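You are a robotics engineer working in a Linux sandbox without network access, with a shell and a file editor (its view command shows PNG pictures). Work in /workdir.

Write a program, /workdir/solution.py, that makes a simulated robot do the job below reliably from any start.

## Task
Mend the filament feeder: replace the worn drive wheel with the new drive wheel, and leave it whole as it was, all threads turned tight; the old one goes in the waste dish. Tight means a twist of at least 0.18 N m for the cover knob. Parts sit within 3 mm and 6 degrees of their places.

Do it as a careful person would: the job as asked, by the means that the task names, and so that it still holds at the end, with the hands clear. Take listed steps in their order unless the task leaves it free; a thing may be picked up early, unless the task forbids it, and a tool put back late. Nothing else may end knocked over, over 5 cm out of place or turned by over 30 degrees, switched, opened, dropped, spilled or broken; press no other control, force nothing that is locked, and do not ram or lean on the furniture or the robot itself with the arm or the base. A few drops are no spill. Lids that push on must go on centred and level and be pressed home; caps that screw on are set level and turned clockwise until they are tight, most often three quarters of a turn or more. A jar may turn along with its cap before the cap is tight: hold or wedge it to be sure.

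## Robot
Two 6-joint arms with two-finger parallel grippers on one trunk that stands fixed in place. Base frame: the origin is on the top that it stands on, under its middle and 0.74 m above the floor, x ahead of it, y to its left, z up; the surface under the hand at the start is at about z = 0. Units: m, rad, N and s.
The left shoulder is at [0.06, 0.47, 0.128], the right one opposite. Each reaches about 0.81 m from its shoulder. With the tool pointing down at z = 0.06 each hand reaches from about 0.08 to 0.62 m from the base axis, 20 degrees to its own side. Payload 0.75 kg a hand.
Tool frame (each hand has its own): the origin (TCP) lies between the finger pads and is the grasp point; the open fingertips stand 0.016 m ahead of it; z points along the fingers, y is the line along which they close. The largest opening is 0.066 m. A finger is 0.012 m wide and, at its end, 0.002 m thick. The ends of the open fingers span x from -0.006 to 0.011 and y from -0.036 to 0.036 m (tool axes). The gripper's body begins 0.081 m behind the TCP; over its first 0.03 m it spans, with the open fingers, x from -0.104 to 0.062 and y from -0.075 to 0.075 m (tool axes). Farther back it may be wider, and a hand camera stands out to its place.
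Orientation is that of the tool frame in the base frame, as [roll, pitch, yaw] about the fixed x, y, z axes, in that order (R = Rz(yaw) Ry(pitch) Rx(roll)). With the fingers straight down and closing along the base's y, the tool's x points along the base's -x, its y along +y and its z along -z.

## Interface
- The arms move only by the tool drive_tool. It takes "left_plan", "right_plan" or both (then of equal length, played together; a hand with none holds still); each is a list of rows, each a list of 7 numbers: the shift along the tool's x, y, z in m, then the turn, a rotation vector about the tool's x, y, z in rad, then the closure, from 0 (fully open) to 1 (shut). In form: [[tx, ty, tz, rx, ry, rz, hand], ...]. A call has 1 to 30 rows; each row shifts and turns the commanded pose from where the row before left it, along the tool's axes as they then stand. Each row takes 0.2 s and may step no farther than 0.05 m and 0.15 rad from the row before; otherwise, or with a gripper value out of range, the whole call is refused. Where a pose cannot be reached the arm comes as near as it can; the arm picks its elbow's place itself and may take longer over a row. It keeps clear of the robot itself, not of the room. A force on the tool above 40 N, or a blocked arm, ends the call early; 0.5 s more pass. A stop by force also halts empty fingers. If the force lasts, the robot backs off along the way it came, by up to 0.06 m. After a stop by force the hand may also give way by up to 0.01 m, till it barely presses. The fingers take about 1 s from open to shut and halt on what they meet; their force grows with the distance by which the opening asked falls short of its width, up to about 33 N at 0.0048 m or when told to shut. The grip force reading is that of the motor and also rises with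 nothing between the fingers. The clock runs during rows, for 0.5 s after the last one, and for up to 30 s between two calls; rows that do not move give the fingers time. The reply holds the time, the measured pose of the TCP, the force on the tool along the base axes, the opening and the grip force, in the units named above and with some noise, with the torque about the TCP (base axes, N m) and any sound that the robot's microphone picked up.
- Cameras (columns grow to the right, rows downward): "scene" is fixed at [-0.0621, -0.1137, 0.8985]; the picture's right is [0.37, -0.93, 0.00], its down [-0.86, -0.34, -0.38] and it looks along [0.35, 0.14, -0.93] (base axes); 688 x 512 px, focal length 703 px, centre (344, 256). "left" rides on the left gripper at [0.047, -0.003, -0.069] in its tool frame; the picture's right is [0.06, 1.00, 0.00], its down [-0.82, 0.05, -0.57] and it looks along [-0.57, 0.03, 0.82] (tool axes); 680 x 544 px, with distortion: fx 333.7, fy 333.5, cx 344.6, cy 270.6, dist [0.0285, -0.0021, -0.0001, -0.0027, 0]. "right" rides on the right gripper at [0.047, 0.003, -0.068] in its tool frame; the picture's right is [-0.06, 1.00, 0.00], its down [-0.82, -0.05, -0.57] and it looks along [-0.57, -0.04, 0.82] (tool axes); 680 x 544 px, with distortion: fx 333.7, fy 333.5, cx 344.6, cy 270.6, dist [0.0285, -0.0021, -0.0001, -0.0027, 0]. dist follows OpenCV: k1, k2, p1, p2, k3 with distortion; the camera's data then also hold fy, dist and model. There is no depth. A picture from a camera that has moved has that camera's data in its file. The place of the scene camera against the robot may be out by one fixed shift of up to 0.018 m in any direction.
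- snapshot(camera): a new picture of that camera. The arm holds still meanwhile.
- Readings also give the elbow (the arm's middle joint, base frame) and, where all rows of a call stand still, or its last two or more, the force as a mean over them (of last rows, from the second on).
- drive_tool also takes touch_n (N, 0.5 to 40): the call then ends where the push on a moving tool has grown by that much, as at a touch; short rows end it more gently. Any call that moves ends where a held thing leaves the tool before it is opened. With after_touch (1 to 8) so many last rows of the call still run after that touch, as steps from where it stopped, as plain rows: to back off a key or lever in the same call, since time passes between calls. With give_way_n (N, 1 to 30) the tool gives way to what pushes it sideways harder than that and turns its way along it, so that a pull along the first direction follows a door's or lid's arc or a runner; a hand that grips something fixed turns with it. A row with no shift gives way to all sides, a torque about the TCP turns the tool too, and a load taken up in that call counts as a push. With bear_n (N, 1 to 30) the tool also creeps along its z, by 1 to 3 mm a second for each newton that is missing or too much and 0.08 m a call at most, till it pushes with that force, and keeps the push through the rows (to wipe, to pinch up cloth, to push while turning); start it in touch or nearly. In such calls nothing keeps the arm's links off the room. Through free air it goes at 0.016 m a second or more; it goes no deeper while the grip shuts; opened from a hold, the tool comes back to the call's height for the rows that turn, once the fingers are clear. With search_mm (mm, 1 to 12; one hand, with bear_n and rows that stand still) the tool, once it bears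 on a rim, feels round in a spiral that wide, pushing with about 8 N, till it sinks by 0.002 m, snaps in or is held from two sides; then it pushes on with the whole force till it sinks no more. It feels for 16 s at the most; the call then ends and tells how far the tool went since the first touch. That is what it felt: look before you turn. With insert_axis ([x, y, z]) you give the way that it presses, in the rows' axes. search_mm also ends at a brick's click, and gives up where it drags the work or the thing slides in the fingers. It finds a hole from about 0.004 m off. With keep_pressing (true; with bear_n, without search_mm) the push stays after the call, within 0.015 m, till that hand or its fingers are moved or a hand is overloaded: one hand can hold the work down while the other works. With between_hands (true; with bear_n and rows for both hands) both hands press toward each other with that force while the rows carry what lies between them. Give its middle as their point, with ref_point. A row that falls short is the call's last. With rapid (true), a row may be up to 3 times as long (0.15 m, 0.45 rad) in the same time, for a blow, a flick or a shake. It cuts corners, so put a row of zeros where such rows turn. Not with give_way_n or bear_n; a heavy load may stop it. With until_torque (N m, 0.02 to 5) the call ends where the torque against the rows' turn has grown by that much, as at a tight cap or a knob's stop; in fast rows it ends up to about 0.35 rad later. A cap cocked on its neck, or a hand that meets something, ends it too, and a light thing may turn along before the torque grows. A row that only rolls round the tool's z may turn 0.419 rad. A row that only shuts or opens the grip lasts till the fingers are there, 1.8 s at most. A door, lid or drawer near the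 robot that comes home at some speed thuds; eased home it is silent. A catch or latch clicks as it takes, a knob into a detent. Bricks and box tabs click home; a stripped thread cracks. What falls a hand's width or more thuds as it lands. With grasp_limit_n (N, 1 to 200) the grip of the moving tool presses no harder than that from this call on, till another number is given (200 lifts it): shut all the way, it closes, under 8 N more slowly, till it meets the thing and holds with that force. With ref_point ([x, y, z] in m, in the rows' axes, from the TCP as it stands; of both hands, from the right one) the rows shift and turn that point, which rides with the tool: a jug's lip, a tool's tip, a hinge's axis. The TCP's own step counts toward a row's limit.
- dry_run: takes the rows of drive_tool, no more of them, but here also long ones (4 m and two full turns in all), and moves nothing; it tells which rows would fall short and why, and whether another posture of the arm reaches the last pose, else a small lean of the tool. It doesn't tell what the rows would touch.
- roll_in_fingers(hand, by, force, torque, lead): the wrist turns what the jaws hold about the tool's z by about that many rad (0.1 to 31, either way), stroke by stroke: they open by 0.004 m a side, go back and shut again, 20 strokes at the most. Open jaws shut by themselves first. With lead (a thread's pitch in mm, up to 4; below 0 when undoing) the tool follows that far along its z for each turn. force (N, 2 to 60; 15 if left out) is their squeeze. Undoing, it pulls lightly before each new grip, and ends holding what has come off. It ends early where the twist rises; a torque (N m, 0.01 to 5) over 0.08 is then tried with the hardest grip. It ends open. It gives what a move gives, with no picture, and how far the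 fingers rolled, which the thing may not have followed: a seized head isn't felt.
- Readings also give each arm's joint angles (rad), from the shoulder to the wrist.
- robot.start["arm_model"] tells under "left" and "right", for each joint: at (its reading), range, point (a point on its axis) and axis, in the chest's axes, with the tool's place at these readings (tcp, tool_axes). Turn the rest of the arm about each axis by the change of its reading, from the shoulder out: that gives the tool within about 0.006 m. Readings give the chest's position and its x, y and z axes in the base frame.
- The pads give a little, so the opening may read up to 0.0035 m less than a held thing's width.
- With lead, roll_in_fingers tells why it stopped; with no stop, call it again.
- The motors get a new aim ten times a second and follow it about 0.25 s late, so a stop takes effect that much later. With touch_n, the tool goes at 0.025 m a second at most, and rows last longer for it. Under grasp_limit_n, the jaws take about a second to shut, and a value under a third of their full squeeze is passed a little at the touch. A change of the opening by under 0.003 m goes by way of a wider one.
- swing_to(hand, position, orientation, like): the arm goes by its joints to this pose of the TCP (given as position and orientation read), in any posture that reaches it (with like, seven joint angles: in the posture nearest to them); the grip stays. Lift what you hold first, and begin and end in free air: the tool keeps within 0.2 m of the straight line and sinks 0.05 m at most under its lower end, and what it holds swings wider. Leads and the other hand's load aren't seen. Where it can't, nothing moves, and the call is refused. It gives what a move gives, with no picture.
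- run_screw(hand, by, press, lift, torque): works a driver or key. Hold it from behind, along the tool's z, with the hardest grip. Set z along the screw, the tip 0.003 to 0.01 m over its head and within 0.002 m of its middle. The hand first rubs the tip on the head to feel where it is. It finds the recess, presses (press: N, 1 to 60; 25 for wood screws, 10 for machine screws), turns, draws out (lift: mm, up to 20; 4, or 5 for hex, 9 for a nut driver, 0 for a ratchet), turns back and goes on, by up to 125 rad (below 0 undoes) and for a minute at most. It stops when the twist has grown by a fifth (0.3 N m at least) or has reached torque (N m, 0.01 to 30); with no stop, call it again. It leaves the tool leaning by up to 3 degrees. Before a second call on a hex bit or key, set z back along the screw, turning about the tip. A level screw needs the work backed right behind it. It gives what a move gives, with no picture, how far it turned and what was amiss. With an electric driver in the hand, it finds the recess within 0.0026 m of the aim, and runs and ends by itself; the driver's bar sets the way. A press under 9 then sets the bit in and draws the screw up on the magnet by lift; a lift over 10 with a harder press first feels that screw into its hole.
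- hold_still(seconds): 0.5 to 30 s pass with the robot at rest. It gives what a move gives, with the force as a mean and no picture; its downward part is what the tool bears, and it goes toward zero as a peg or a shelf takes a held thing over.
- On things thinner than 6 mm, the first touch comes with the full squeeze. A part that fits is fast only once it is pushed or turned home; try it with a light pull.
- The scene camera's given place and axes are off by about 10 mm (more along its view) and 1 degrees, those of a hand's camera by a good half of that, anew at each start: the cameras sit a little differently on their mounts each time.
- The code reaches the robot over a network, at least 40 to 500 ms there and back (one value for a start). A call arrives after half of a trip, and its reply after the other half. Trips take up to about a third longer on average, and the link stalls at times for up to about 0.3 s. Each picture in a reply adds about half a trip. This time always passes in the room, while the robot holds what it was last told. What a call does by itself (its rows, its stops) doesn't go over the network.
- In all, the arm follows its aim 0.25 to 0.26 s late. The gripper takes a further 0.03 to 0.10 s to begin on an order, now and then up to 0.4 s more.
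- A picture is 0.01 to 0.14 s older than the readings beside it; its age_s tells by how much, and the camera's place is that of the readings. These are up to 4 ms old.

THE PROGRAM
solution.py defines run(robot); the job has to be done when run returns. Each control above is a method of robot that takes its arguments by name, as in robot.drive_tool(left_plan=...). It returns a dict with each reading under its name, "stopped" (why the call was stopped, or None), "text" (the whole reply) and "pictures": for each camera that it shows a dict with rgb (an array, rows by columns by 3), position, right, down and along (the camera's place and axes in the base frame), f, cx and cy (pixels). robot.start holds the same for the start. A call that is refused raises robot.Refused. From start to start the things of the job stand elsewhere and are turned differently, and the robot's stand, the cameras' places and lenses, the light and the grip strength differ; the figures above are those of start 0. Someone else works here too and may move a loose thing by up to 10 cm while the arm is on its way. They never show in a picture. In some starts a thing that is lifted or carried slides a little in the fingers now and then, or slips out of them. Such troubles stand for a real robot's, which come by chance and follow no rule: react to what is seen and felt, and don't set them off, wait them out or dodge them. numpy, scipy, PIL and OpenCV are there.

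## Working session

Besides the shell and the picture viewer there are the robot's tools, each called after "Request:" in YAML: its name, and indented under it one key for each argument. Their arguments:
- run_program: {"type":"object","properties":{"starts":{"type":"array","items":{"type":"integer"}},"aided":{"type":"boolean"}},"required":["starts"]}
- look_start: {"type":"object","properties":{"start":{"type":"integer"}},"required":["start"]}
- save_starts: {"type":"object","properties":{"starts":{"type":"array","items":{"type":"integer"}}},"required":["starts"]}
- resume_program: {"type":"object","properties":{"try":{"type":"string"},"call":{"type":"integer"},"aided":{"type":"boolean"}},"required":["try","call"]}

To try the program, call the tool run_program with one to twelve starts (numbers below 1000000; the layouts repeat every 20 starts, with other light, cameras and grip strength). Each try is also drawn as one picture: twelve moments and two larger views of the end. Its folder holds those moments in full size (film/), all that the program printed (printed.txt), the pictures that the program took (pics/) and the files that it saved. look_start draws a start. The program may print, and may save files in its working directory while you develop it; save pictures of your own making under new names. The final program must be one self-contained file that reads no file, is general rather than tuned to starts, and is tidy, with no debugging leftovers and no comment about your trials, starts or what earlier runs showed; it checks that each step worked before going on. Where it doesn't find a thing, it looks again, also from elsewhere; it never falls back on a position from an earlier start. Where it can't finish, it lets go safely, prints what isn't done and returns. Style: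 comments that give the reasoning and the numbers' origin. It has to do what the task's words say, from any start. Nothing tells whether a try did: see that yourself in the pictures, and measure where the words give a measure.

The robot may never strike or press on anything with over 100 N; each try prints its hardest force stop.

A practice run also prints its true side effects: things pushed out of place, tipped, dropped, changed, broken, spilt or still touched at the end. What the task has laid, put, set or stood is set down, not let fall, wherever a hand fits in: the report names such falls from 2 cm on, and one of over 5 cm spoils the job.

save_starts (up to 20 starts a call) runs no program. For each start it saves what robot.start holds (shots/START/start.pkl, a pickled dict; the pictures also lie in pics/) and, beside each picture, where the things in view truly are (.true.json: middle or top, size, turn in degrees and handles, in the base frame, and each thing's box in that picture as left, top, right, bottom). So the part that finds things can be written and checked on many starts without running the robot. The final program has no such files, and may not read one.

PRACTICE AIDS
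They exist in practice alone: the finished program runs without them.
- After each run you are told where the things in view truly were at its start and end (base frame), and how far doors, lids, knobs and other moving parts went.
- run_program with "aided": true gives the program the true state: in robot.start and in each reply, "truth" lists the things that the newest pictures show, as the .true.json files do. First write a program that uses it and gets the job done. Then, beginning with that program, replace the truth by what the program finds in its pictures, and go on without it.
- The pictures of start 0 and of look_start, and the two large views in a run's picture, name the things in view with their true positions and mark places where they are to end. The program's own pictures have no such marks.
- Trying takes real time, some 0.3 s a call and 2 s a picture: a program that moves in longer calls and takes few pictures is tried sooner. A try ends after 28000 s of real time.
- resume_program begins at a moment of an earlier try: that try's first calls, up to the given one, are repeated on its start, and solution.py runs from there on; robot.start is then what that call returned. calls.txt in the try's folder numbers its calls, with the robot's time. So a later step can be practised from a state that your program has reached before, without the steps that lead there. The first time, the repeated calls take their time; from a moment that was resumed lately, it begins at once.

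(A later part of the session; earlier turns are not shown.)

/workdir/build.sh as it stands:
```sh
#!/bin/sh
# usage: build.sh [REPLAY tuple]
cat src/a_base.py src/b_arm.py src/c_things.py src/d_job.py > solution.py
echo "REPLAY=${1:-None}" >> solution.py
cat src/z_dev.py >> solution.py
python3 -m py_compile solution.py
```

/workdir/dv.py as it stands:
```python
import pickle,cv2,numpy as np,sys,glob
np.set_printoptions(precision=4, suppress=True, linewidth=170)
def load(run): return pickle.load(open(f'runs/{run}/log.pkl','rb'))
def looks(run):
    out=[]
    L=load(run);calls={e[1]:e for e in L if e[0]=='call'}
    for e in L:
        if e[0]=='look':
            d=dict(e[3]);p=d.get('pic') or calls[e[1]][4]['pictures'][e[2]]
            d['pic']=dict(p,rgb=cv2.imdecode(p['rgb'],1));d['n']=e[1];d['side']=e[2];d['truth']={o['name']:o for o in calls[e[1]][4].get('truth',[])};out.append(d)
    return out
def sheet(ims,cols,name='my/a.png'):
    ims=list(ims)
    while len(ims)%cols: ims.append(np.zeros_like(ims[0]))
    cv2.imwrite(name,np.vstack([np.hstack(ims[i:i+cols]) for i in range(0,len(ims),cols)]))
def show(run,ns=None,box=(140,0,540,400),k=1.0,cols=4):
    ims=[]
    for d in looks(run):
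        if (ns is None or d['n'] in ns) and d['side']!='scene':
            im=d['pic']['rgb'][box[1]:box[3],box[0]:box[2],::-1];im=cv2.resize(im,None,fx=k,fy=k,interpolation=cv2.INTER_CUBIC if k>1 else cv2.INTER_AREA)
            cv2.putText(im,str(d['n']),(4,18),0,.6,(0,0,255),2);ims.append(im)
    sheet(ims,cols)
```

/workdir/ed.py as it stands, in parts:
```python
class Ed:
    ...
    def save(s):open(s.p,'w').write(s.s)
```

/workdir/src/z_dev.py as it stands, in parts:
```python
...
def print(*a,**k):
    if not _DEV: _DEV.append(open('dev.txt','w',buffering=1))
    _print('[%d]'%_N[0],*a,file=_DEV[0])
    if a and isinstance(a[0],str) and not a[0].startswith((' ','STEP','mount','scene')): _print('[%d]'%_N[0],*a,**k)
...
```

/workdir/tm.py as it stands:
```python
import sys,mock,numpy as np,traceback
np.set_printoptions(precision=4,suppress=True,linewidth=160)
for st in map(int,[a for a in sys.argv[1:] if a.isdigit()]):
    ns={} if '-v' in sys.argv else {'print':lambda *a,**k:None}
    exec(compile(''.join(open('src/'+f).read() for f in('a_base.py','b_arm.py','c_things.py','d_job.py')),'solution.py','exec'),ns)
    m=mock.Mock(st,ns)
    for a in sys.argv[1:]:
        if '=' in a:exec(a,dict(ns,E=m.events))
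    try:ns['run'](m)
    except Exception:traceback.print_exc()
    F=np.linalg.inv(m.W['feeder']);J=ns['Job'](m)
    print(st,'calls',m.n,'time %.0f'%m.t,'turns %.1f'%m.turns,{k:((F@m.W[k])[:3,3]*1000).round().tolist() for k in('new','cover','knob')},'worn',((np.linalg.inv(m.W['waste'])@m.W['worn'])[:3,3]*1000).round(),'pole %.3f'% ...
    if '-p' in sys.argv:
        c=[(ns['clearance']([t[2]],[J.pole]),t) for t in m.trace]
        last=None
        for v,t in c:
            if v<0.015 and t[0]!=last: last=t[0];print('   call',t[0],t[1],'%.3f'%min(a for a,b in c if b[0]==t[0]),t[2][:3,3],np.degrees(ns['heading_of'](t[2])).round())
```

```bash
cd /workdir; grep -n "def \|search" mock.py | head -30; ./build.sh; timeout 550 python3 tm.py 3 2>&1 | tail -5
```

```text
5:    def __init__(s,start,ns):
18:        def vi(v,p):v0(v,p);v.cam=s.cam
22:    def share_of(s,v,hue,P):
26:    def tool(s,k):return s.k[k].forward(s.q[k])[0]
27:    def match(s,view,Ts,shape,span,spread,least=0):
29:    def match1(s,view,T,shape,span):
38:    def patches(s,view,hue,z,hidden=False):
47:    def reply(s,stopped=None):
53:    def floor(s,n,p):
60:    def drive_tool(s,left_plan=None,right_plan=None,**kw):
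105:    def snapshot(s,camera):
3 calls 392 time 546 turns 6.0 {'new': [1.0, -0.0, 60.0], 'cover': [-0.0, -0.0, 78.0], 'knob': [0.0, -20.0, 86.0]} worn [0. 0. 4.] pole 0.020 []
```

Request:
run_program:
  starts: [512,513,514,515,516,517,518,519,605,608,611,616]
  aided: true

```text
start 512: the program ran to its end; ended at 617 s after 431 calls; force stops 0; side effects: none; picture: runs/043_start512/film.png
truly, at the start (base frame, m): filament feeder middle [0.228, -0.024, 0.05], turned 139.0 degrees; new drive wheel middle [0.219, 0.183, 0.008], turned 71.0 degrees; feeder cover middle [0.228, -0.023, 0.082], turned 139.0 degrees; cover knob middle [0.241, -0.008, 0.092], turned 139.0 degrees; worn drive wheel middle [0.228, -0.024, 0.068], turned 139.0 degrees; waste top [0.302, -0.221, 0.004], turned 101.0 degrees; waste dish middle [0.302, -0.221, 0.011], turned 101.0 degrees; spares dish middle [0.309, 0.177, 0.007], turned 77.0 degrees
truly, at the end (base frame, m): filament feeder middle [0.229, -0.023, 0.05], turned 138.0 degrees; new drive wheel middle [0.229, -0.023, 0.068], turned -53.0 degrees; feeder cover middle [0.23, -0.022, 0.082], turned 138.0 degrees; cover knob middle [0.243, -0.008, 0.092], turned -175.0 degrees; worn drive wheel middle [0.308, -0.221, 0.012], turned 105.0 degrees; waste top [0.303, -0.22, 0.004], turned 101.0 degrees; waste dish middle [0.303, -0.22, 0.011], turned 101.0 degrees; spares dish middle [0.309, 0.177, 0.007], turned 77.0 degrees
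[431] Done.

start 513: the program ran to its end; ended at 783 s after 442 calls; force stops 0; side effects: none; picture: runs/043_start513/film.png
truly, at the start (base frame, m): filament feeder middle [0.36, -0.088, 0.05], turned 72.0 degrees; new drive wheel middle [0.128, 0.223, 0.008], turned 152.0 degrees; feeder cover middle [0.361, -0.088, 0.082], turned 72.0 degrees; cover knob middle [0.379, -0.094, 0.092], turned 72.0 degrees; worn drive wheel middle [0.36, -0.088, 0.068], turned 72.0 degrees; waste top [0.247, -0.253, 0.004], turned 68.0 degrees; waste dish middle [0.247, -0.253, 0.011], turned 68.0 degrees; spares dish middle [0.276, 0.187, 0.007], turned 73.0 degrees
truly, at the end (base frame, m): filament feeder middle [0.365, -0.095, 0.05], turned 65.0 degrees; new drive wheel middle [0.365, -0.094, 0.068], turned 26.0 degrees; feeder cover middle [0.366, -0.094, 0.082], turned 66.0 degrees; cover knob middle [0.383, -0.103, 0.092], turned 126.0 degrees; worn drive wheel middle [0.25, -0.248, 0.012], turned 65.0 degrees; waste top [0.249, -0.251, 0.004], turned 68.0 degrees; waste dish middle [0.249, -0.251, 0.011], turned 68.0 degrees; spares dish middle [0.276, 0.187, 0.007], turned 73.0 degrees
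[442] Done.

start 514: the program ran to its end; ended at 682 s after 441 calls; force stops 0; side effects: none; picture: runs/043_start514/film.png
truly, at the start (base frame, m): filament feeder middle [0.277, -0.024, 0.05], turned 58.0 degrees; new drive wheel middle [0.125, 0.089, 0.008], turned -76.0 degrees; feeder cover middle [0.278, -0.025, 0.082], turned 58.0 degrees; cover knob middle [0.295, -0.035, 0.092], turned 58.0 degrees; worn drive wheel middle [0.277, -0.024, 0.068], turned 58.0 degrees; waste top [0.321, -0.25, 0.004], turned 93.0 degrees; waste dish middle [0.321, -0.25, 0.011], turned 93.0 degrees; spares dish middle [0.273, 0.245, 0.007], turned 113.0 degrees
truly, at the end (base frame, m): filament feeder middle [0.28, -0.031, 0.05], turned 52.0 degrees; new drive wheel middle [0.28, -0.03, 0.068], turned -54.0 degrees; feeder cover middle [0.281, -0.032, 0.082], turned 52.0 degrees; cover knob middle [0.296, -0.043, 0.092], turned 121.0 degrees; worn drive wheel middle [0.325, -0.248, 0.012], turned -92.0 degrees; waste top [0.322, -0.249, 0.004], turned 93.0 degrees; waste dish middle [0.322, -0.249, 0.011], turned 93.0 degrees; spares dish middle [0.273, 0.245, 0.007], turned 113.0 degrees; green wiping cloth middle [0.344, -0.732, 0.023], its own corners [[0.383, -0.837, 0.002], [0.379, -0.749, 0.001], [0.279, -0.653, 0.001], [0.372, -0.778, 0.024]], 18% lying open; cloth tray middle [0.062, -0.725, 0.013], turned 90.0 degrees
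[441] Done.

start 515: the program ran to its end; ended at 566 s after 433 calls; force stops 0; side effects: none; picture: runs/043_start515/film.png
truly, at the start (base frame, m): filament feeder middle [0.251, -0.042, 0.05], turned 101.0 degrees; new drive wheel middle [0.356, -0.071, 0.008], turned 40.0 degrees; feeder cover middle [0.252, -0.042, 0.082], turned 101.0 degrees; cover knob middle [0.271, -0.038, 0.092], turned 101.0 degrees; worn drive wheel middle [0.251, -0.042, 0.068], turned 101.0 degrees; waste top [0.294, -0.251, 0.004], turned 82.0 degrees; spares dish middle [0.332, 0.169, 0.007], turned 103.0 degrees; waste dish middle [0.294, -0.251, 0.011], turned 82.0 degrees
truly, at the end (base frame, m): filament feeder middle [0.257, -0.047, 0.05], turned 97.0 degrees; new drive wheel middle [0.257, -0.047, 0.068], turned -6.0 degrees; feeder cover middle [0.258, -0.046, 0.082], turned 97.0 degrees; cover knob middle [0.278, -0.044, 0.092], turned -3.0 degrees; worn drive wheel middle [0.295, -0.247, 0.012], turned 81.0 degrees; waste top [0.294, -0.25, 0.004], turned 82.0 degrees; waste dish middle [0.294, -0.25, 0.011], turned 82.0 degrees; spares dish middle [0.332, 0.169, 0.007], turned 103.0 degrees; cloth tray middle [0.112, -0.775, 0.013], turned 90.0 degrees
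[433] Done.

start 516: the program ran to its end; ended at 591 s after 403 calls; force stops 0; side effects: none; picture: runs/043_start516/film.png
truly, at the start (base frame, m): filament feeder middle [0.229, -0.051, 0.05], turned 39.0 degrees; new drive wheel middle [0.339, 0.189, 0.008], turned 176.0 degrees; feeder cover middle [0.23, -0.052, 0.082], turned 39.0 degrees; cover knob middle [0.242, -0.067, 0.092], turned 39.0 degrees; worn drive wheel middle [0.229, -0.051, 0.068], turned 39.0 degrees; waste top [0.25, -0.217, 0.004], turned 67.0 degrees; waste dish middle [0.25, -0.217, 0.011], turned 67.0 degrees; spares dish middle [0.231, 0.167, 0.007], turned 61.0 degrees
truly, at the end (base frame, m): filament feeder middle [0.236, -0.057, 0.05], turned 39.0 degrees; new drive wheel middle [0.237, -0.057, 0.068], turned 152.0 degrees; feeder cover middle [0.237, -0.057, 0.082], turned 39.0 degrees; cover knob middle [0.249, -0.073, 0.092], turned 122.0 degrees; worn drive wheel middle [0.255, -0.213, 0.012], turned -113.0 degrees; waste top [0.251, -0.215, 0.004], turned 67.0 degrees; waste dish middle [0.251, -0.215, 0.011], turned 67.0 degrees; green wiping cloth middle [0.344, -0.732, 0.023], its own corners [[0.383, -0.837, 0.002], [0.379, -0.749, 0.001], [0.279, -0.653, 0.001], [0.372, -0.778, 0.024]], 18% lying open; spares dish middle [0.231, 0.167, 0.007], turned 61.0 degrees
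[403] Done.

start 517: the program ran to its end; ended at 641 s after 458 calls; force stops 0; side effects: none; picture: runs/043_start517/film.png
truly, at the start (base frame, m): filament feeder middle [0.136, -0.071, 0.05], turned 72.0 degrees; new drive wheel middle [0.137, 0.093, 0.008], turned 44.0 degrees; feeder cover middle [0.137, -0.072, 0.082], turned 72.0 degrees; cover knob middle [0.155, -0.078, 0.092], turned 72.0 degrees; waste top [0.258, -0.227, 0.004], turned 103.0 degrees; waste dish middle [0.258, -0.227, 0.011], turned 103.0 degrees; spares dish middle [0.259, 0.185, 0.007], turned 118.0 degrees
truly, at the end (base frame, m): filament feeder middle [0.14, -0.071, 0.05], turned 70.0 degrees; new drive wheel middle [0.14, -0.071, 0.068], turned -96.0 degrees; feeder cover middle [0.141, -0.071, 0.082], turned 70.0 degrees; cover knob middle [0.159, -0.078, 0.092], turned 155.0 degrees; worn drive wheel middle [0.259, -0.22, 0.012], turned 105.0 degrees; waste top [0.258, -0.227, 0.004], turned 103.0 degrees; waste dish middle [0.258, -0.227, 0.011], turned 103.0 degrees; spares dish middle [0.259, 0.185, 0.007], turned 118.0 degrees; green wiping cloth middle [0.294, -0.782, 0.023], its own corners [[0.333, -0.887, 0.002], [0.329, -0.799, 0.001], [0.229, -0.703, 0.001], [0.321, -0.828, 0.024]], 18% lying open; cloth tray middle [0.012, -0.775, 0.013], turned 90.0 degrees
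[458] Done.

start 518: the program ran to its end; ended at 759 s after 444 calls; force stops 0; side effects: none; picture: runs/043_start518/film.png
truly, at the start (base frame, m): filament feeder middle [0.308, -0.013, 0.05], turned 108.0 degrees; new drive wheel middle [0.28, 0.18, 0.014], turned 58.0 degrees; feeder cover middle [0.309, -0.012, 0.082], turned 108.0 degrees; cover knob middle [0.328, -0.007, 0.092], turned 108.0 degrees; worn drive wheel middle [0.308, -0.013, 0.068], turned 108.0 degrees; waste top [0.261, -0.168, 0.004], turned 88.0 degrees; spares dish middle [0.298, 0.14, 0.007], turned 102.0 degrees; waste dish middle [0.261, -0.168, 0.011], turned 88.0 degrees
truly, at the end (base frame, m): filament feeder middle [0.31, -0.022, 0.05], turned 145.0 degrees; new drive wheel middle [0.31, -0.022, 0.068], turned -170.0 degrees; feeder cover middle [0.311, -0.021, 0.082], turned 145.0 degrees; cover knob middle [0.322, -0.005, 0.092], turned -85.0 degrees; worn drive wheel middle [0.263, -0.162, 0.012], turned 108.0 degrees; waste top [0.263, -0.166, 0.004], turned 88.0 degrees; waste dish middle [0.263, -0.166, 0.011], turned 88.0 degrees; spares dish middle [0.298, 0.14, 0.007], turned 102.0 degrees
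[29] Trouble: the feeder is not where it was.
[444] Done.

start 519: the program did not end by itself; ended at 864 s after 447 calls; force stops 2, the hardest at 40 N; side effects: fd nut is still touched; picture: runs/043_start519/film.png
truly, at the start (base frame, m): filament feeder middle [0.367, -0.028, 0.05], turned 122.0 degrees; new drive wheel middle [0.289, 0.228, 0.014], turned -78.0 degrees; feeder cover middle [0.368, -0.028, 0.082], turned 122.0 degrees; cover knob middle [0.385, -0.017, 0.092], turned 122.0 degrees; worn drive wheel middle [0.367, -0.028, 0.068], turned 122.0 degrees; waste top [0.3, -0.206, 0.004], turned 82.0 degrees; waste dish middle [0.3, -0.206, 0.011], turned 82.0 degrees; spares dish middle [0.3, 0.188, 0.007], turned 64.0 degrees
truly, at the end (base frame, m): filament feeder middle [0.368, -0.049, 0.05], turned 43.0 degrees; new drive wheel middle [0.368, -0.049, 0.068], turned 83.0 degrees; feeder cover middle [0.369, -0.05, 0.082], turned 43.0 degrees; cover knob middle [0.175, 0.072, 0.137], turned 138.0 degrees; worn drive wheel middle [0.303, -0.2, 0.012], turned 88.0 degrees; waste top [0.301, -0.205, 0.004], turned 82.0 degrees; spares dish middle [0.3, 0.188, 0.007], turned 64.0 degrees; waste dish middle [0.301, -0.205, 0.011], turned 82.0 degrees
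[293] Trouble: the cover is not where it was.
[384] Trouble: the right arm stopped: stopped in row 5 (right hand): the force on the tool passed its limit at 40 N (the readings are from after the stop); the commanded pose is now the measured one.
[389] Trouble: the right arm stopped: stopped in row 3 (right hand): the force on the tool passed its limit at 40 N (the readings are from after the stop); the commanded pose is now the measured one.
[410] Trouble: the feeder was not found.
[431] Trouble: the feeder was not found.

start 605: the program ran to its end; ended at 586 s after 422 calls; force stops 0; side effects: none; picture: runs/043_start605/film.png
truly, at the start (base frame, m): filament feeder middle [0.173, 0.004, 0.05], turned -46.0 degrees; new drive wheel middle [0.289, 0.028, 0.008], turned -51.0 degrees; feeder cover middle [0.172, 0.003, 0.082], turned -46.0 degrees; cover knob middle [0.158, -0.01, 0.092], turned -46.0 degrees; worn drive wheel middle [0.173, 0.004, 0.068], turned -46.0 degrees; waste top [0.226, 0.223, 0.004], turned -111.0 degrees; waste dish middle [0.226, 0.223, 0.011], turned -111.0 degrees; spares dish middle [0.197, -0.247, 0.007], turned -53.0 degrees
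truly, at the end (base frame, m): filament feeder middle [0.163, -0.002, 0.05], turned -33.0 degrees; new drive wheel middle [0.164, -0.002, 0.068], turned 75.0 degrees; feeder cover middle [0.163, -0.003, 0.082], turned -33.0 degrees; cover knob middle [0.152, -0.019, 0.092], turned -34.0 degrees; worn drive wheel middle [0.229, 0.217, 0.012], turned -115.0 degrees; waste top [0.226, 0.222, 0.004], turned -111.0 degrees; cloth tray middle [0.388, 0.675, 0.013], turned -90.0 degrees; waste dish middle [0.226, 0.222, 0.011], turned -111.0 degrees; spares dish middle [0.197, -0.247, 0.007], turned -53.0 degrees; green wiping cloth middle [0.106, 0.682, 0.023], its own corners [[0.067, 0.787, 0.002], [0.071, 0.699, 0.001], [0.171, 0.603, 0.001], [0.078, 0.728, 0.024]], 18% lying open
[422] Done.

start 608: the program ran to its end; ended at 816 s after 543 calls; force stops 0; side effects: none; picture: runs/043_start608/film.png
truly, at the start (base frame, m): filament feeder middle [0.145, 0.0, 0.05], turned -55.0 degrees; new drive wheel middle [0.079, -0.213, 0.008], turned -143.0 degrees; feeder cover middle [0.144, 0.0, 0.082], turned -55.0 degrees; cover knob middle [0.128, -0.012, 0.092], turned -55.0 degrees; worn drive wheel middle [0.145, 0.0, 0.068], turned -55.0 degrees; waste top [0.141, 0.213, 0.004], turned -89.0 degrees; spares dish middle [0.212, -0.3, 0.007], turned -83.0 degrees; waste dish middle [0.141, 0.213, 0.011], turned -89.0 degrees
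truly, at the end (base frame, m): filament feeder middle [0.126, -0.009, 0.05], turned -35.0 degrees; new drive wheel middle [0.126, -0.009, 0.068], turned -164.0 degrees; feeder cover middle [0.126, -0.01, 0.082], turned -34.0 degrees; cover knob middle [0.115, -0.026, 0.092], turned 72.0 degrees; worn drive wheel middle [0.148, 0.212, 0.012], turned -87.0 degrees; waste top [0.141, 0.212, 0.004], turned -89.0 degrees; spares dish middle [0.212, -0.3, 0.007], turned -83.0 degrees; waste dish middle [0.141, 0.212, 0.011], turned -89.0 degrees
[543] Done.

start 611: the program ran to its end; ended at 676 s after 449 calls; force stops 0; side effects: none; picture: runs/043_start611/film.png
truly, at the start (base frame, m): filament feeder middle [0.326, 0.031, 0.05], turned -50.0 degrees; new drive wheel middle [0.29, -0.163, 0.008], turned 20.0 degrees; feeder cover middle [0.325, 0.03, 0.082], turned -50.0 degrees; cover knob middle [0.31, 0.017, 0.092], turned -50.0 degrees; worn drive wheel middle [0.326, 0.031, 0.068], turned -50.0 degrees; waste top [0.13, 0.172, 0.004], turned -78.0 degrees; waste dish middle [0.13, 0.172, 0.011], turned -78.0 degrees; spares dish middle [0.174, -0.294, 0.007], turned -112.0 degrees
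truly, at the end (base frame, m): filament feeder middle [0.32, 0.029, 0.05], turned -51.0 degrees; feeder cover middle [0.32, 0.028, 0.082], turned -51.0 degrees; cover knob middle [0.305, 0.016, 0.092], turned 6.0 degrees; worn drive wheel middle [0.133, 0.166, 0.012], turned 102.0 degrees; waste top [0.13, 0.172, 0.004], turned -78.0 degrees; spares dish middle [0.174, -0.294, 0.007], turned -112.0 degrees; cloth tray middle [0.388, 0.675, 0.013], turned -90.0 degrees; waste dish middle [0.13, 0.172, 0.011], turned -78.0 degrees
[449] Done.

start 616: the program ran to its end; ended at 581 s after 410 calls; force stops 0; side effects: none; picture: runs/043_start616/film.png
truly, at the start (base frame, m): filament feeder middle [0.229, -0.051, 0.05], turned 39.0 degrees; new drive wheel middle [0.339, 0.189, 0.008], turned 176.0 degrees; feeder cover middle [0.23, -0.052, 0.082], turned 39.0 degrees; cover knob middle [0.242, -0.067, 0.092], turned 39.0 degrees; worn drive wheel middle [0.229, -0.051, 0.068], turned 39.0 degrees; waste top [0.25, -0.217, 0.004], turned 67.0 degrees; waste dish middle [0.25, -0.217, 0.011], turned 67.0 degrees; spares dish middle [0.231, 0.167, 0.007], turned 61.0 degrees
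truly, at the end (base frame, m): filament feeder middle [0.233, -0.054, 0.05], turned 40.0 degrees; new drive wheel middle [0.233, -0.055, 0.068], turned 142.0 degrees; feeder cover middle [0.234, -0.055, 0.082], turned 40.0 degrees; cover knob middle [0.246, -0.07, 0.092], turned 53.0 degrees; worn drive wheel middle [0.252, -0.212, 0.012], turned -114.0 degrees; waste top [0.25, -0.216, 0.004], turned 67.0 degrees; waste dish middle [0.25, -0.216, 0.011], turned 67.0 degrees; spares dish middle [0.231, 0.167, 0.007], turned 61.0 degrees; cloth tray middle [0.062, -0.725, 0.013], turned 90.0 degrees
[410] Done.
```

```bash
cd /workdir; ls runs/043_start519; cat runs/043_start519/printed.txt | tail -20; grep -n "" runs/043_start519/dev.txt | sed -n '/STEP cover on the table/,$p' | cut -d: -f2- | cut -c1-170 | head -170
```

```text
calls.txt
dev.txt
film
film.png
pics
printed.txt
solution.py
[293] Trouble: the cover is not where it was.
[384] Trouble: the right arm stopped: stopped in row 5 (right hand): the force on the tool passed its limit at 40 N (the readings are from after the stop); the commanded pose is now the measured one.
[389] Trouble: the right arm stopped: stopped in row 3 (right hand): the force on the tool passed its limit at 40 N (the readings are from after the stop); the commanded pose is now the measured one.
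[410] Trouble: the feeder was not found.
[431] Trouble: the feeder was not found.
[285] STEP cover on the table
[289]    try 1.00 [212.89 -27.47   2.94] 0 -3 0.0
[289]    try 1.00 [212.89 -27.46   2.93] 0 -1 0.0
[289]   sight cover 1.00 [-0.12 -1.27 -0.8   0.17 -0.24  0.12]
[293]   sight cover 0.22 [29.77 25.76  0.04 -0.05 -0.21 -0.26]
[293] Trouble: the cover is not where it was.
[295] STEP cover on the table
[298]    try 1.00 [239.23  30.24   3.25] 0 -3 0.0
[298]   sight cover 1.00 [26.37 57.71  0.31 -0.11 -0.13  0.06]
[302]    try 1.00 [241.77  29.62   3.3 ] 0 0 0.0
[302]   sight cover 1.00 [ 2.54 -0.65  0.05 -0.41  0.06 -0.09]
[304]    try 1.00 [241.91  29.42   3.26] 0 0 0.0
[304]   sight cover 1.00 [ 0.12 -0.25 -0.03 -0.34  0.2   0.03]
[306]    try 0.99 [241.87  29.54   3.57] 0 0 0.0
[306]   sight cover 0.99 [-0.06  0.07  0.3  -0.3   0.16 -0.07]
[307]   grasp miss [0. 0.] [-0.16  0.6  -0.13 -0.19 -0.16  0.02]
[308]   width 0.0511
[308] STEP cover in the hand
[311]   in hand cover 0.97 [-0.74 -0.13  0.12 -0.11  0.27  0.29]
[311]   feeder True 0.84 [-5.29  3.71 -0.78 -0.48  0.58  0.2 ]
[311]   feeder wide 0.84 [-5.29  3.71 -0.78 -0.48  0.58  0.2 ]
[314]   in hand cover 0.98 [-0.03  0.01  0.03  0.02 -0.03  0.03]
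[314]   feeder False 0.88 [ 4.39 -4.78 -0.46 -0.08 -0.06 -0.  ]
[314]   offset [ 6.83 -0.52 49.15] [ 0.31 -0.13] 0.2
[316]   in hand cover 0.98 [-0.   -0.03 -0.01  0.04 -0.01  0.02]
[316]   feeder False 0.91 [-0.68 -0.23  0.06  0.02 -0.01  0.14]
[316]   offset [-0.46  0.34 39.02] [0.12 0.08] 0.0
[318]   in hand cover 0.98 [ 0.    0.01  0.   -0.05  0.   -0.01]
[318]   feeder False 0.91 [-0.07 -0.05  0.16  0.01 -0.02 -0.01]
[318]   offset [ 0.66  0.31 29.66] [0.13 0.08] 0.0
[320]   in hand cover 0.98 [-0.01  0.01  0.    0.04  0.01  0.  ]
[320]   feeder False 0.86 [ 0.44  0.01 -0.04  0.02 -0.04 -0.06]
[320]   offset [ 1.2  -1.7  31.89] [0.14 0.47] -0.1
[322]   in hand cover 0.97 [ 0.   -0.    0.   -0.02 -0.01 -0.  ]
[322]   feeder False 0.86 [-0.54  0.4   0.    0.04 -0.    0.1 ]
[322]   offset [-0.44  2.8  23.76] [ 0.41 -0.87] -0.5
[324]   in hand cover 0.98 [-0.01  0.   -0.01  0.01 -0.02 -0.01]
[324]   feeder False 0.88 [ 0.3  -0.36 -0.37  0.03 -0.01 -0.04]
[324]   offset [ 0.48 -1.32 28.66] [0.11 0.16] 0.0
[326]   in hand cover 0.98 [-0.    0.    0.01 -0.02 -0.02  0.01]
[326]   feeder False 0.90 [ 0.09  0.24  0.55  0.03 -0.02 -0.02]
[326]   offset [ 0.12 -0.37 26.89] [ 0.2  -0.14] 0.1
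[335]   in hand cover 0.95 [-0.03 -0.01  0.01 -0.14 -0.01 -0.02]
[335]   feeder False 0.91 [-0.03 -0.11  0.19  0.03  0.01  0.04]
[335]   offset [ 0.53 -0.62 -0.29] [ 0.08 -0.51] -0.1
[339]   feeder False 0.80 [ 0.01  0.2  -0.4  -0.17 -0.17 -0.29]
[339]   seated cover 0.96 [ 0.04 -0.02 -0.1 ] [0.09 0.19] 0.0
[339] STEP knob on the table
[342]    try 0.96 [ 202.71 -128.1     7.38] 0 -1 0.9
[342]    try 0.97 [ 202.74 -128.11    7.24] 0 1 0.9
[342]   sight knob 0.97 [ 1.01  0.82  0.93  0.16 -0.27  0.12]
[346]    try 0.97 [ 201.84 -128.58    6.8 ] 0 0 0.92
[346]   sight knob 0.97 [-0.89 -0.44 -0.44  0.13  0.12 -0.03]
[348]    try 0.94 [ 201.81 -128.34    6.59] 0 0 0.92
[348]   sight knob 0.94 [-0.06  0.27 -0.21  0.14  0.11 -0.23]
[350]    try 0.94 [ 201.8  -128.38    6.53] 0 0 0.93
[350]   sight knob 0.94 [-0.02 -0.   -0.06  0.15  0.01  0.06]
[351]   grasp miss [324.   0.] [-0.11 -0.4  -0.25  0.28  0.06 -0.29]
[352]   width 0.0255
[352] STEP knob in the hand
[356]   in hand knob 0.94 [ 0.1  -0.23  0.25  0.28  0.01  0.26]
[356]   feeder True 0.87 [ 2.09 -1.58  0.37 -0.77 -0.31  0.34]
[356]   offset [ 1.75  0.65 42.29] [-1.48  0.1 ] 119.7
[358]   in hand knob 0.92 [ 0.07 -0.03 -0.08  0.16  0.08  0.08]
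[358]   feeder True 0.83 [-0.47 -0.57 -0.3  -0.01  0.11 -0.06]
[358]   offset [ 0.19  0.09 28.2 ] [-0.01 -0.4 ] 119.6
[360]   in hand knob 0.93 [ 0.02  0.05 -0.09 -0.18 -0.13 -0.05]
[360]   feeder False 0.85 [-0.02 -0.25 -0.43  0.05 -0.05  0.  ]
[360]   offset [ 0.44 -0.49 23.81] [-0.01  0.1 ] 119.7
[362]   in hand knob 0.92 [ 0.03  0.   -0.01 -0.05  0.1   0.03]
[362]   feeder False 0.86 [-0.21  0.31 -1.15  0.05 -0.03 -0.02]
[362]   offset [-0.86  1.2  17.38] [ 0.37 -0.59] 119.7
[364]   in hand knob 0.93 [-0.   -0.01 -0.02  0.05 -0.08  0.01]
[364]   feeder False 0.85 [ 0.26 -0.45  0.95  0.02 -0.04  0.01]
[364]   offset [ 1.51 -1.57 26.24] [0.16 0.57] 119.8
[366]   in hand knob 0.92 [ 0.05  0.03 -0.06 -0.08  0.11 -0.01]
[366]   feeder False 0.83 [-0.33  0.22  0.22  0.06 -0.03 -0.03]
[366]   offset [-0.3   1.09 13.28] [ 0.45 -0.27] 119.7
[368]   in hand knob 0.91 [ 0.01 -0.03  0.01  0.08 -0.02  0.04]
[368]   feeder False 0.84 [ 0.32  0.04 -0.23  0.04 -0.05  0.01]
[368]   offset [-0.16 -0.04 20.71] [0.19 0.71] 119.6
[374]   in hand knob 0.92 [-0.03  0.07 -0.01 -0.22 -0.08 -0.  ]
[374]   feeder False 0.81 [ 0.22  0.03  0.16  0.07 -0.05 -0.09]
[374]   offset [-0.17 -0.86 12.16] [0.59 0.82] 119.7
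[375]    > the right tool went since the first touch: [0.0077, 0.0053, -0.0008]
[376]   offset [-1.71 -9.67  5.67] [1.49 1.33] 118.4
[378]   in hand knob 0.90 [-0.77 -0.15 -2.14  0.91 -5.2   7.03]
[378]   feeder False 0.70 [5.08 1.52 1.07 0.06 0.03 2.37]
[378]   feeder wide 0.70 [5.08 1.52 1.07 0.06 0.03 2.37]
[378]   offset [-0.32 -3.7   6.51] [-0.54 -3.61] 108.9
[380]   in hand knob 0.90 [-0.1  -0.06  0.01  0.25 -0.31  0.2 ]
[380]   feeder False 0.69 [ 0.04 -0.02 -0.14  0.04  0.02 -0.02]
[380]   offset [-0.18 -3.63  6.53] [-0.74 -3.83] 108.8
[382]   in hand knob 0.92 [ 0.07  0.04 -0.12 -0.13  0.18  0.28]
[382]   feeder False 0.69 [ 0.   -0.04  0.01  0.02  0.   -0.02]
[382]   offset [-0.19 -3.73  6.65] [-0.49 -3.69] 108.5
[384]    > stopped in row 5 (right hand): the force on the tool passed its limit at 40 N (the readings are from after the stop); the commanded pose is now the measured on
[384] Trouble: the right arm stopped: stopped in row 5 (right hand): the force on the tool passed its limit at 40 N (the readings are from after the stop); the commanded 
[387]   in hand knob 0.93 [ 1.18 -0.05  1.73  0.18 13.58 -0.01]
[387]   feeder True 0.22 [-7.17  0.92  0.78 -2.42  1.41  0.26]
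[387]   feeder wide 0.22 [-27.12  -4.46  -0.21  -0.57   1.12  16.36]
[389]    > stopped in row 3 (right hand): the force on the tool passed its limit at 40 N (the readings are from after the stop); the commanded pose is now the measured on
[389] Trouble: the right arm stopped: stopped in row 3 (right hand): the force on the tool passed its limit at 40 N (the readings are from after the stop); the commanded 
[392]   in hand knob 0.95 [ 1.8   0.11 -3.59 -0.01 -2.14 -0.55]
[392]   feeder True 0.18 [ 10.65   7.05 -11.93  -0.78  -2.98   2.92]
[392]   feeder wide 0.30 [ -5.23 -49.81  -1.52   1.13  -0.28   8.02]
[396]   in hand knob 0.98 [ 0.24  0.02 -0.13 -0.05  0.26  0.11]
[398]   in hand knob 0.90 [-0.12 -0.09  0.09  0.36 -0.13  0.47]
[400]   in hand knob 0.74 [-0.01 -0.03 -0.02 -0.17  0.05 -0.3 ]
[402]   in hand knob 0.75 [-0.05  0.07  0.1  -0.29  0.21  0.31]
[404]   in hand knob 0.97 [ 0.09  0.06 -0.19 -0.25 -0.   -0.21]
[406]   in hand knob 0.86 [-0.11 -0.05  0.14  0.09 -0.27  0.32]
[408]   in hand knob 0.89 [ 0.11  0.03 -0.17 -0.07  0.16 -0.27]
[410]   in hand knob 0.78 [-0.02 -0.01  0.17 -0.14  0.24  0.21]
[410] Trouble: the feeder was not found.
[413]   in hand knob 0.96 [ 0.16 -0.   -0.24  0.06  0.14 -0.03]
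[413]   feeder True 0.32 [ 5.65 -3.62 -2.99 -1.83 -2.74  4.06]
[413]   feeder wide 0.32 [-25.85 -36.65  -0.2   -3.8   -0.93   3.83]
[417]   in hand knob 0.96 [-0.39  0.01  0.14 -0.03 -0.11  0.07]
[419]   in hand knob 0.94 [-0.06 -0.05 -0.11  0.19 -0.39 -0.06]
[421]   in hand knob 0.98 [-0.02  0.05  0.07 -0.22  0.13  0.05]
[423]   in hand knob 1.00 [ 0.06 -0.    0.04 -0.07  0.16 -0.04]
[425]   in hand knob 0.97 [ 0.04  0.02  0.01 -0.08  0.11 -0.04]
[427]   in hand knob 0.94 [ 0.04  0.01 -0.05 -0.03 -0.12  0.15]
[429]   in hand knob 0.94 [-0.03  0.01  0.1  -0.17  0.11  0.  ]
[431]   in hand knob 1.00 [ 0.05 -0.04 -0.06  0.27 -0.07  0.1 ]
[431] Trouble: the feeder was not found.
[434]   in hand knob 0.98 [-0.    0.02 -0.07 -0.11  0.11 -0.09]
[434]   feeder True 0.49 [-15.79  -2.53  11.18   0.44   6.52   4.07]
[434]   feeder wide 0.53 [-15.51  -1.7    6.51   1.76   5.12   4.  ]
[438]   in hand knob 0.94 [-0.19  0.   -0.01 -0.05 -0.05  0.06]
[441]   in hand knob 0.98 [-0.04  0.01  0.06 -0.15 -0.21 -0.02]
[443]   in hand knob 0.95 [ 0.02  0.03 -0.01 -0.23  0.03 -0.01]
[447]   in hand knob 0.97 [ 0.08 -0.01  0.01 -0.01  0.18  0.03]
```

View /workdir/runs/043_start519/film.png

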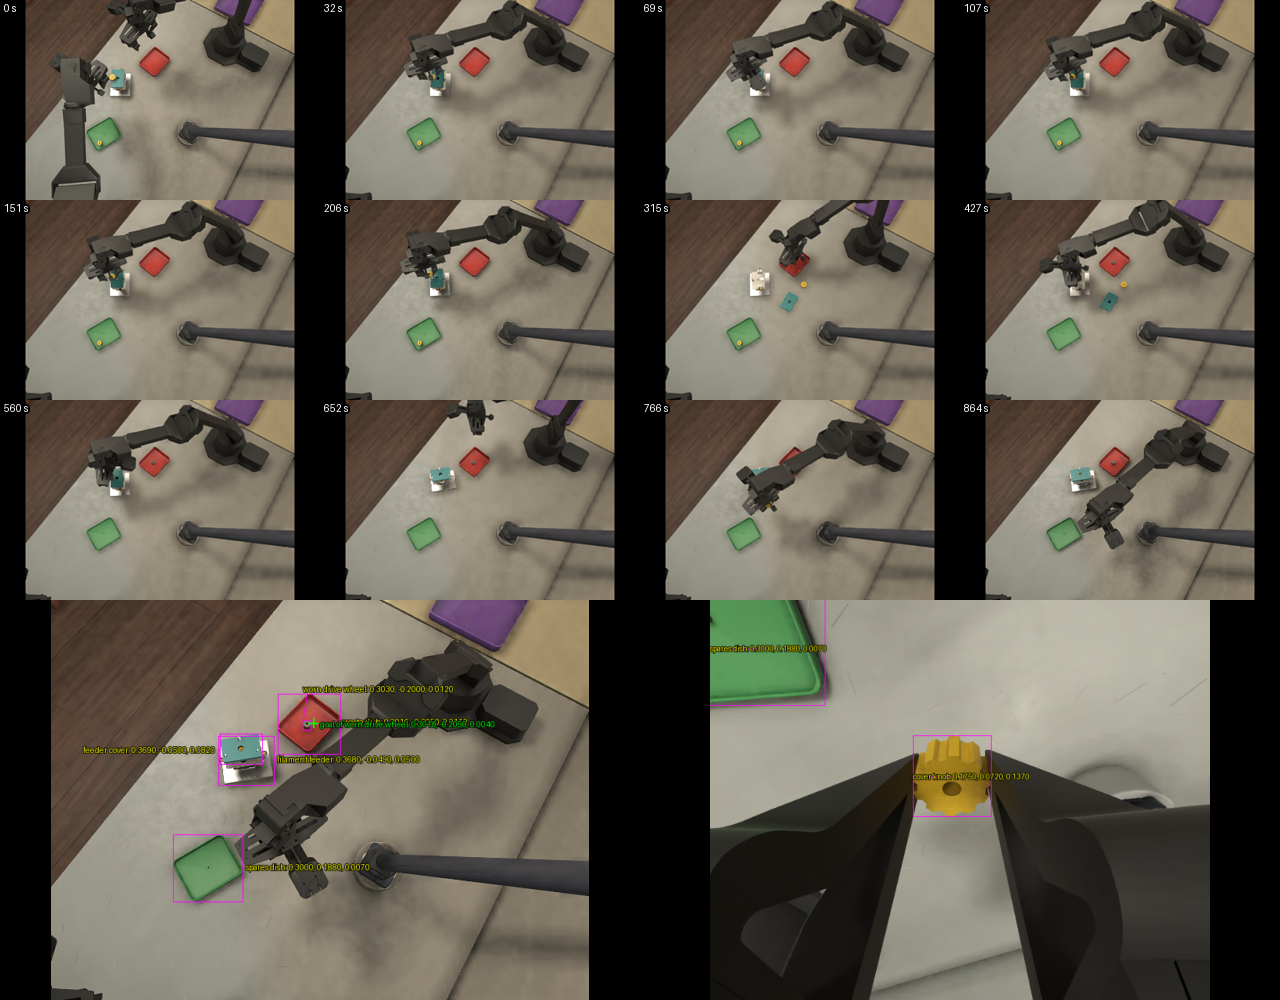

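```bash
cd /workdir; cat /sys/fs/cgroup/memory.events 2>/dev/null; cat /sys/fs/cgroup/memory.max /sys/fs/cgroup/memory.peak 2>/dev/null; dmesg 2>/dev/null | tail -3; cat > pv.py <<'E'
"""pv.py RUN first last [crop] : sheet of the hand pictures of those calls (works without log.pkl)"""
import glob,os,json,sys
from PIL import Image, ImageDraw
run,a,b=sys.argv[1],int(sys.argv[2]),int(sys.argv[3])
box=eval(sys.argv[4]) if len(sys.argv)>4 else (0,0,680,544)
calls=[l.split() for l in open(f'runs/{run}/calls.txt')]
snaps=[c for c in calls if c[3]=='snapshot']
pics=[p for p in sorted(glob.glob(f'runs/{run}/pics/*.png'),key=lambda p:int(os.path.basename(p).split('_')[0])) if not os.path.basename(p).startswith('000')]
sel=[(c,p) for c,p in zip(snaps[len(snaps)-len(pics):],pics) if a<=int(c[0])<=b]
W=450;H=int(W*(box[3]-box[1])/(box[2]-box[0]));n=min(4,len(sel))
im=Image.new('RGB',(W*n,H*((len(sel)+n-1)//n)))
for i,(c,p) in enumerate(sel):
    q=Image.open(p).crop(box).resize((W,H),Image.LANCZOS);ImageDraw.Draw(q).text((5,5),c[0],fill=(255,255,0));im.paste(q,((i%n)*W,(i//n)*H))
    print(c[0],c[1],os.path.basename(p),json.load(open(p[:-4]+'.json'))['position'])
im.save('my/a.png')
E
python3 pv.py 043_start519 366 392 "(120,0,560,400)"; sed -n 368,392p runs/043_start519/calls.txt | tr '\n' ';'
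```

```text
366 553.5 409_right.png [0.425, 0.0123, 0.1855]
368 555.5 411_right.png [0.4248, 0.0121, 0.1938]
374 562.7 418_right.png [0.4253, 0.0127, 0.1851]
378 580.1 422_right.png [0.4316, 0.0163, 0.1792]
380 582.9 424_right.png [0.4316, 0.0164, 0.1792]
382 585.2 426_right.png [0.4316, 0.0164, 0.1792]
387 594.3 432_right.png [0.4166, -0.0537, 0.1897]
392 605.2 437_right.png [0.3463, -0.0626, 0.2281]
368 555.5 s snapshot;369 557.5 s drive_tool;370 558.7 s drive_tool;371 559.9 s drive_tool;372 561.2 s drive_tool;373 562.4 s drive_tool;374 562.7 s snapshot;375 577.5 s drive_tool;376 578.5 s swing_to;377 579.7 s drive_tool;378 580.1 s snapshot;379 582.5 s drive_tool;380 582.9 s snapshot;381 584.7 s drive_tool;382 585.2 s snapshot;383 587.3 s drive_tool;384 589.1 s drive_tool;385 590.6 s drive_tool;386 594.0 s drive_tool;387 594.3 s snapshot;388 598.4 s drive_tool;389 599.7 s drive_tool;390 601.2 s drive_tool;391 604.9 s drive_tool;392 605.2 s snapshot;
```

View /workdir/my/a.png

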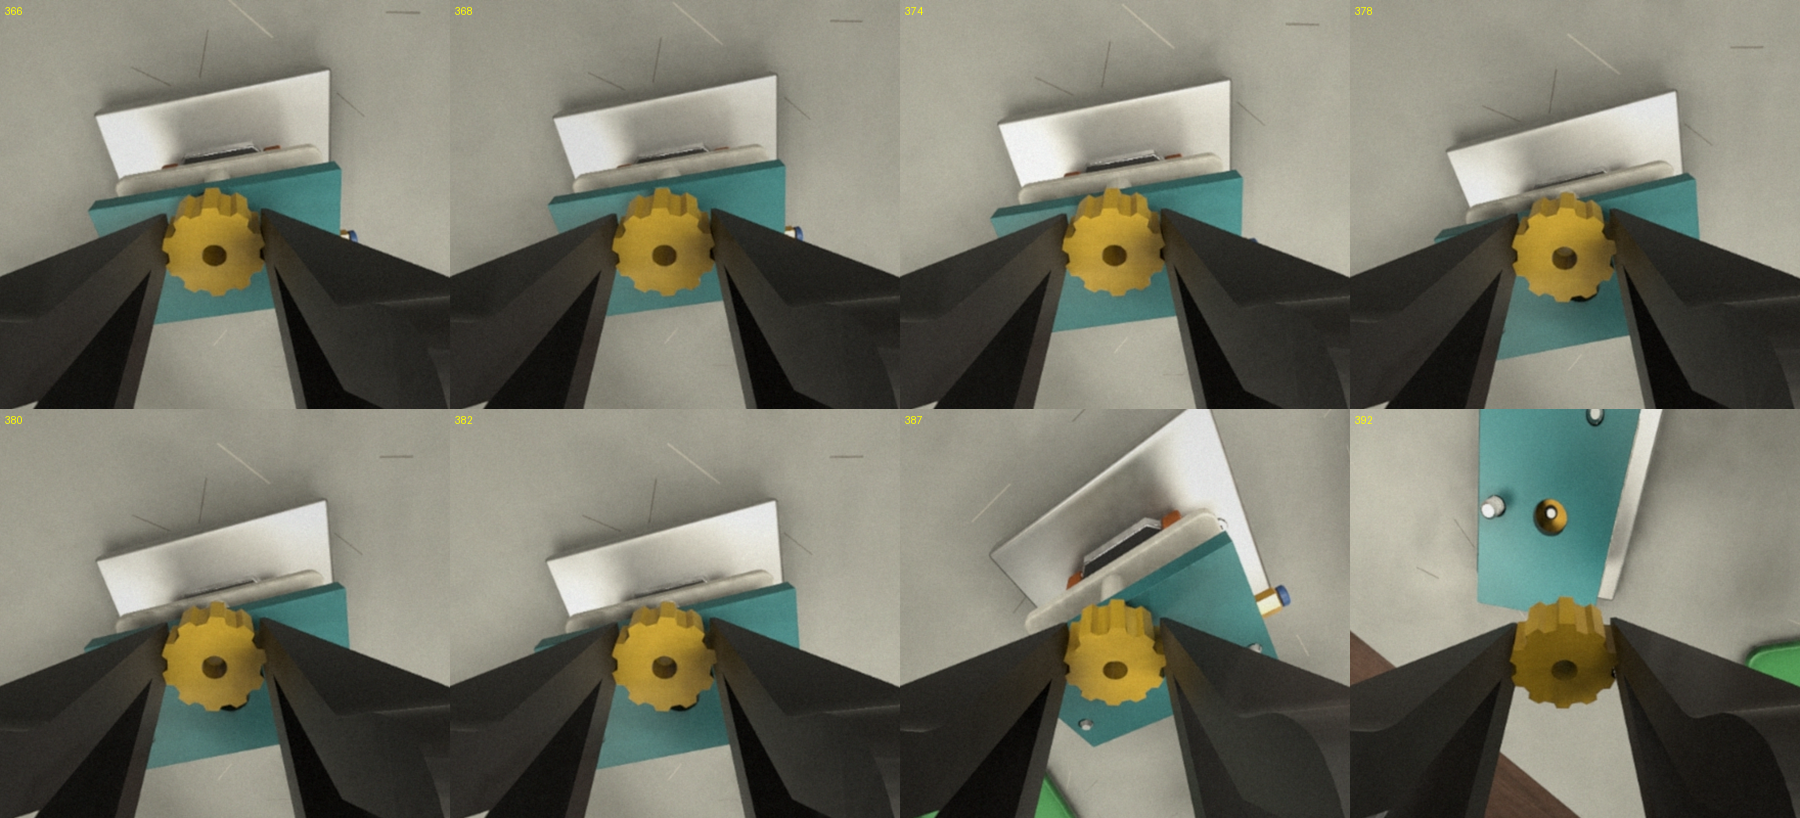

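```bash
cd /workdir; cat ev.py; head -30 runs/043_start518/dev.txt | cut -c1-150; python3 ev.py 043_start518 2>&1 | head -20
```

```text
"""events: true jumps of things between truth reports, per run"""
import sys,glob,numpy as np
from dv import load
for r in sorted(sum((glob.glob('runs/'+a+'*') for a in sys.argv[1:]),[])):
    L=load(r[5:]);last={};out=[]
    for e in L:
        if e[0]=='call':
            o=e[4]
            for t in o.get('truth',[]) or []:
                n=t['name'];c=np.array(t.get('centre',t.get('middle',[0,0,0])))
                if n in last and n!='waste' and 'cloth' not in n:
                    d=c-last[n][0]
                    tool=min(np.linalg.norm(np.array(o.get(s+'_position',[9,9,9]))-c) for s in('left','right')) if 'left_position' in o else 9
                    if np.linalg.norm(d[:2])>.012 and c[2]<.055 and last[n][0][2]<.055 and abs(d[2])<.008: out.append(f"  {n} calls {last[n][1]}->{e[1]} {last[n][0]}->{c} yaw {last[n][2]}->{t.get('yaw')}")
                last[n]=(c,e[1],t.get('yaw'))
            if o.get('stopped') and 'torque' not in o['stopped']: out.append(f"  call {e[1]} {o['stopped'][:120]}")
    print(r);print('\n'.join(out))
[3]   mount [np.float64(1.0)] [-0.12 -0.1   4.65  1.55  0.26 -2.6 ]
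[8]   mount [np.float64(1.0)] [ 6.22  1.96 -3.58  1.06  0.16 -1.82]
[13]   feeder True 0.64 [ 3.72  6.88  0.49  3.01 -9.09  0.6 ]
[13]   feeder wide 0.90 [-8.06  3.03 -2.1   0.48 -1.11  0.46]
[13]   scene shift [-0.01  0.   -0.  ]
[13] STEP knob on its seat
[17]   feeder True 0.87 [-0.67  1.64  0.54  0.74  0.44 -0.12]
[17]   seated knob 0.99 [0.01 0.   0.03] [0.2  0.08] 7.1
[19]   feeder True 0.90 [-0.13 -0.35 -0.15 -0.16 -0.03 -0.  ]
[19]   seated knob 1.00 [-0.05 -0.01 -0.13] [ 0.16 -0.13] 7.0
[21]   feeder False 0.92 [-0.05 -0.12  0.15  0.02  0.02  0.03]
[21]   seated knob 1.00 [-0.07 -0.04 -0.15] [ 0.08 -0.06] 7.1
[23]   feeder False 0.93 [ 0.05 -0.3   0.03  0.02  0.05  0.01]
[23]   seated knob 1.00 [-0.09 -0.05 -0.22] [ 0.07 -0.1 ] 7.1
[24]   centred [-0.31  0.04 -1.59 -0.34 -0.3  -0.35]
[29]   feeder False 0.17 [-3.04 -5.02 -2.88  0.01 -0.01  1.6 ]
[29]   feeder wide 0.23 [ -5.27 -13.46  -0.19  -0.01  -0.02  19.94]
[29] Trouble: the feeder is not where it was.
[35]   feeder True 0.23 [ 1.97  0.84  2.39  0.49 -2.47  0.41]
[35]   feeder wide 0.26 [ -0.5  -13.12  -0.23  -3.09  -1.99  20.68]
[39]   feeder True 0.89 [-0.84 -0.24 -0.72  0.2   0.18 -0.25]
[39] STEP knob astray
[42]   feeder True 0.84 [-0.15 -0.3   0.4  -0.23  0.13 -0.01]
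[42]    try 0.69 [321.98  -1.04  93.48] 0 1 0.9
[42]    try 0.69 [322.    -1.05  93.43] 0 1 0.9
[42]    try 0.69 [322.    -1.05  93.43] 0 1 0.9
[42]   sight knob 0.69 [-0.13  0.09  0.83 -0.12 -0.2  36.44]
[42]    try 0.69 [321.98  -1.04  93.48] 0 1 0.9
[42]    try 0.69 [322.    -1.05  93.43] 0 1 0.9
[42]    try 0.69 [322.    -1.05  93.43] 0 1 0.9
runs/043_start518
```

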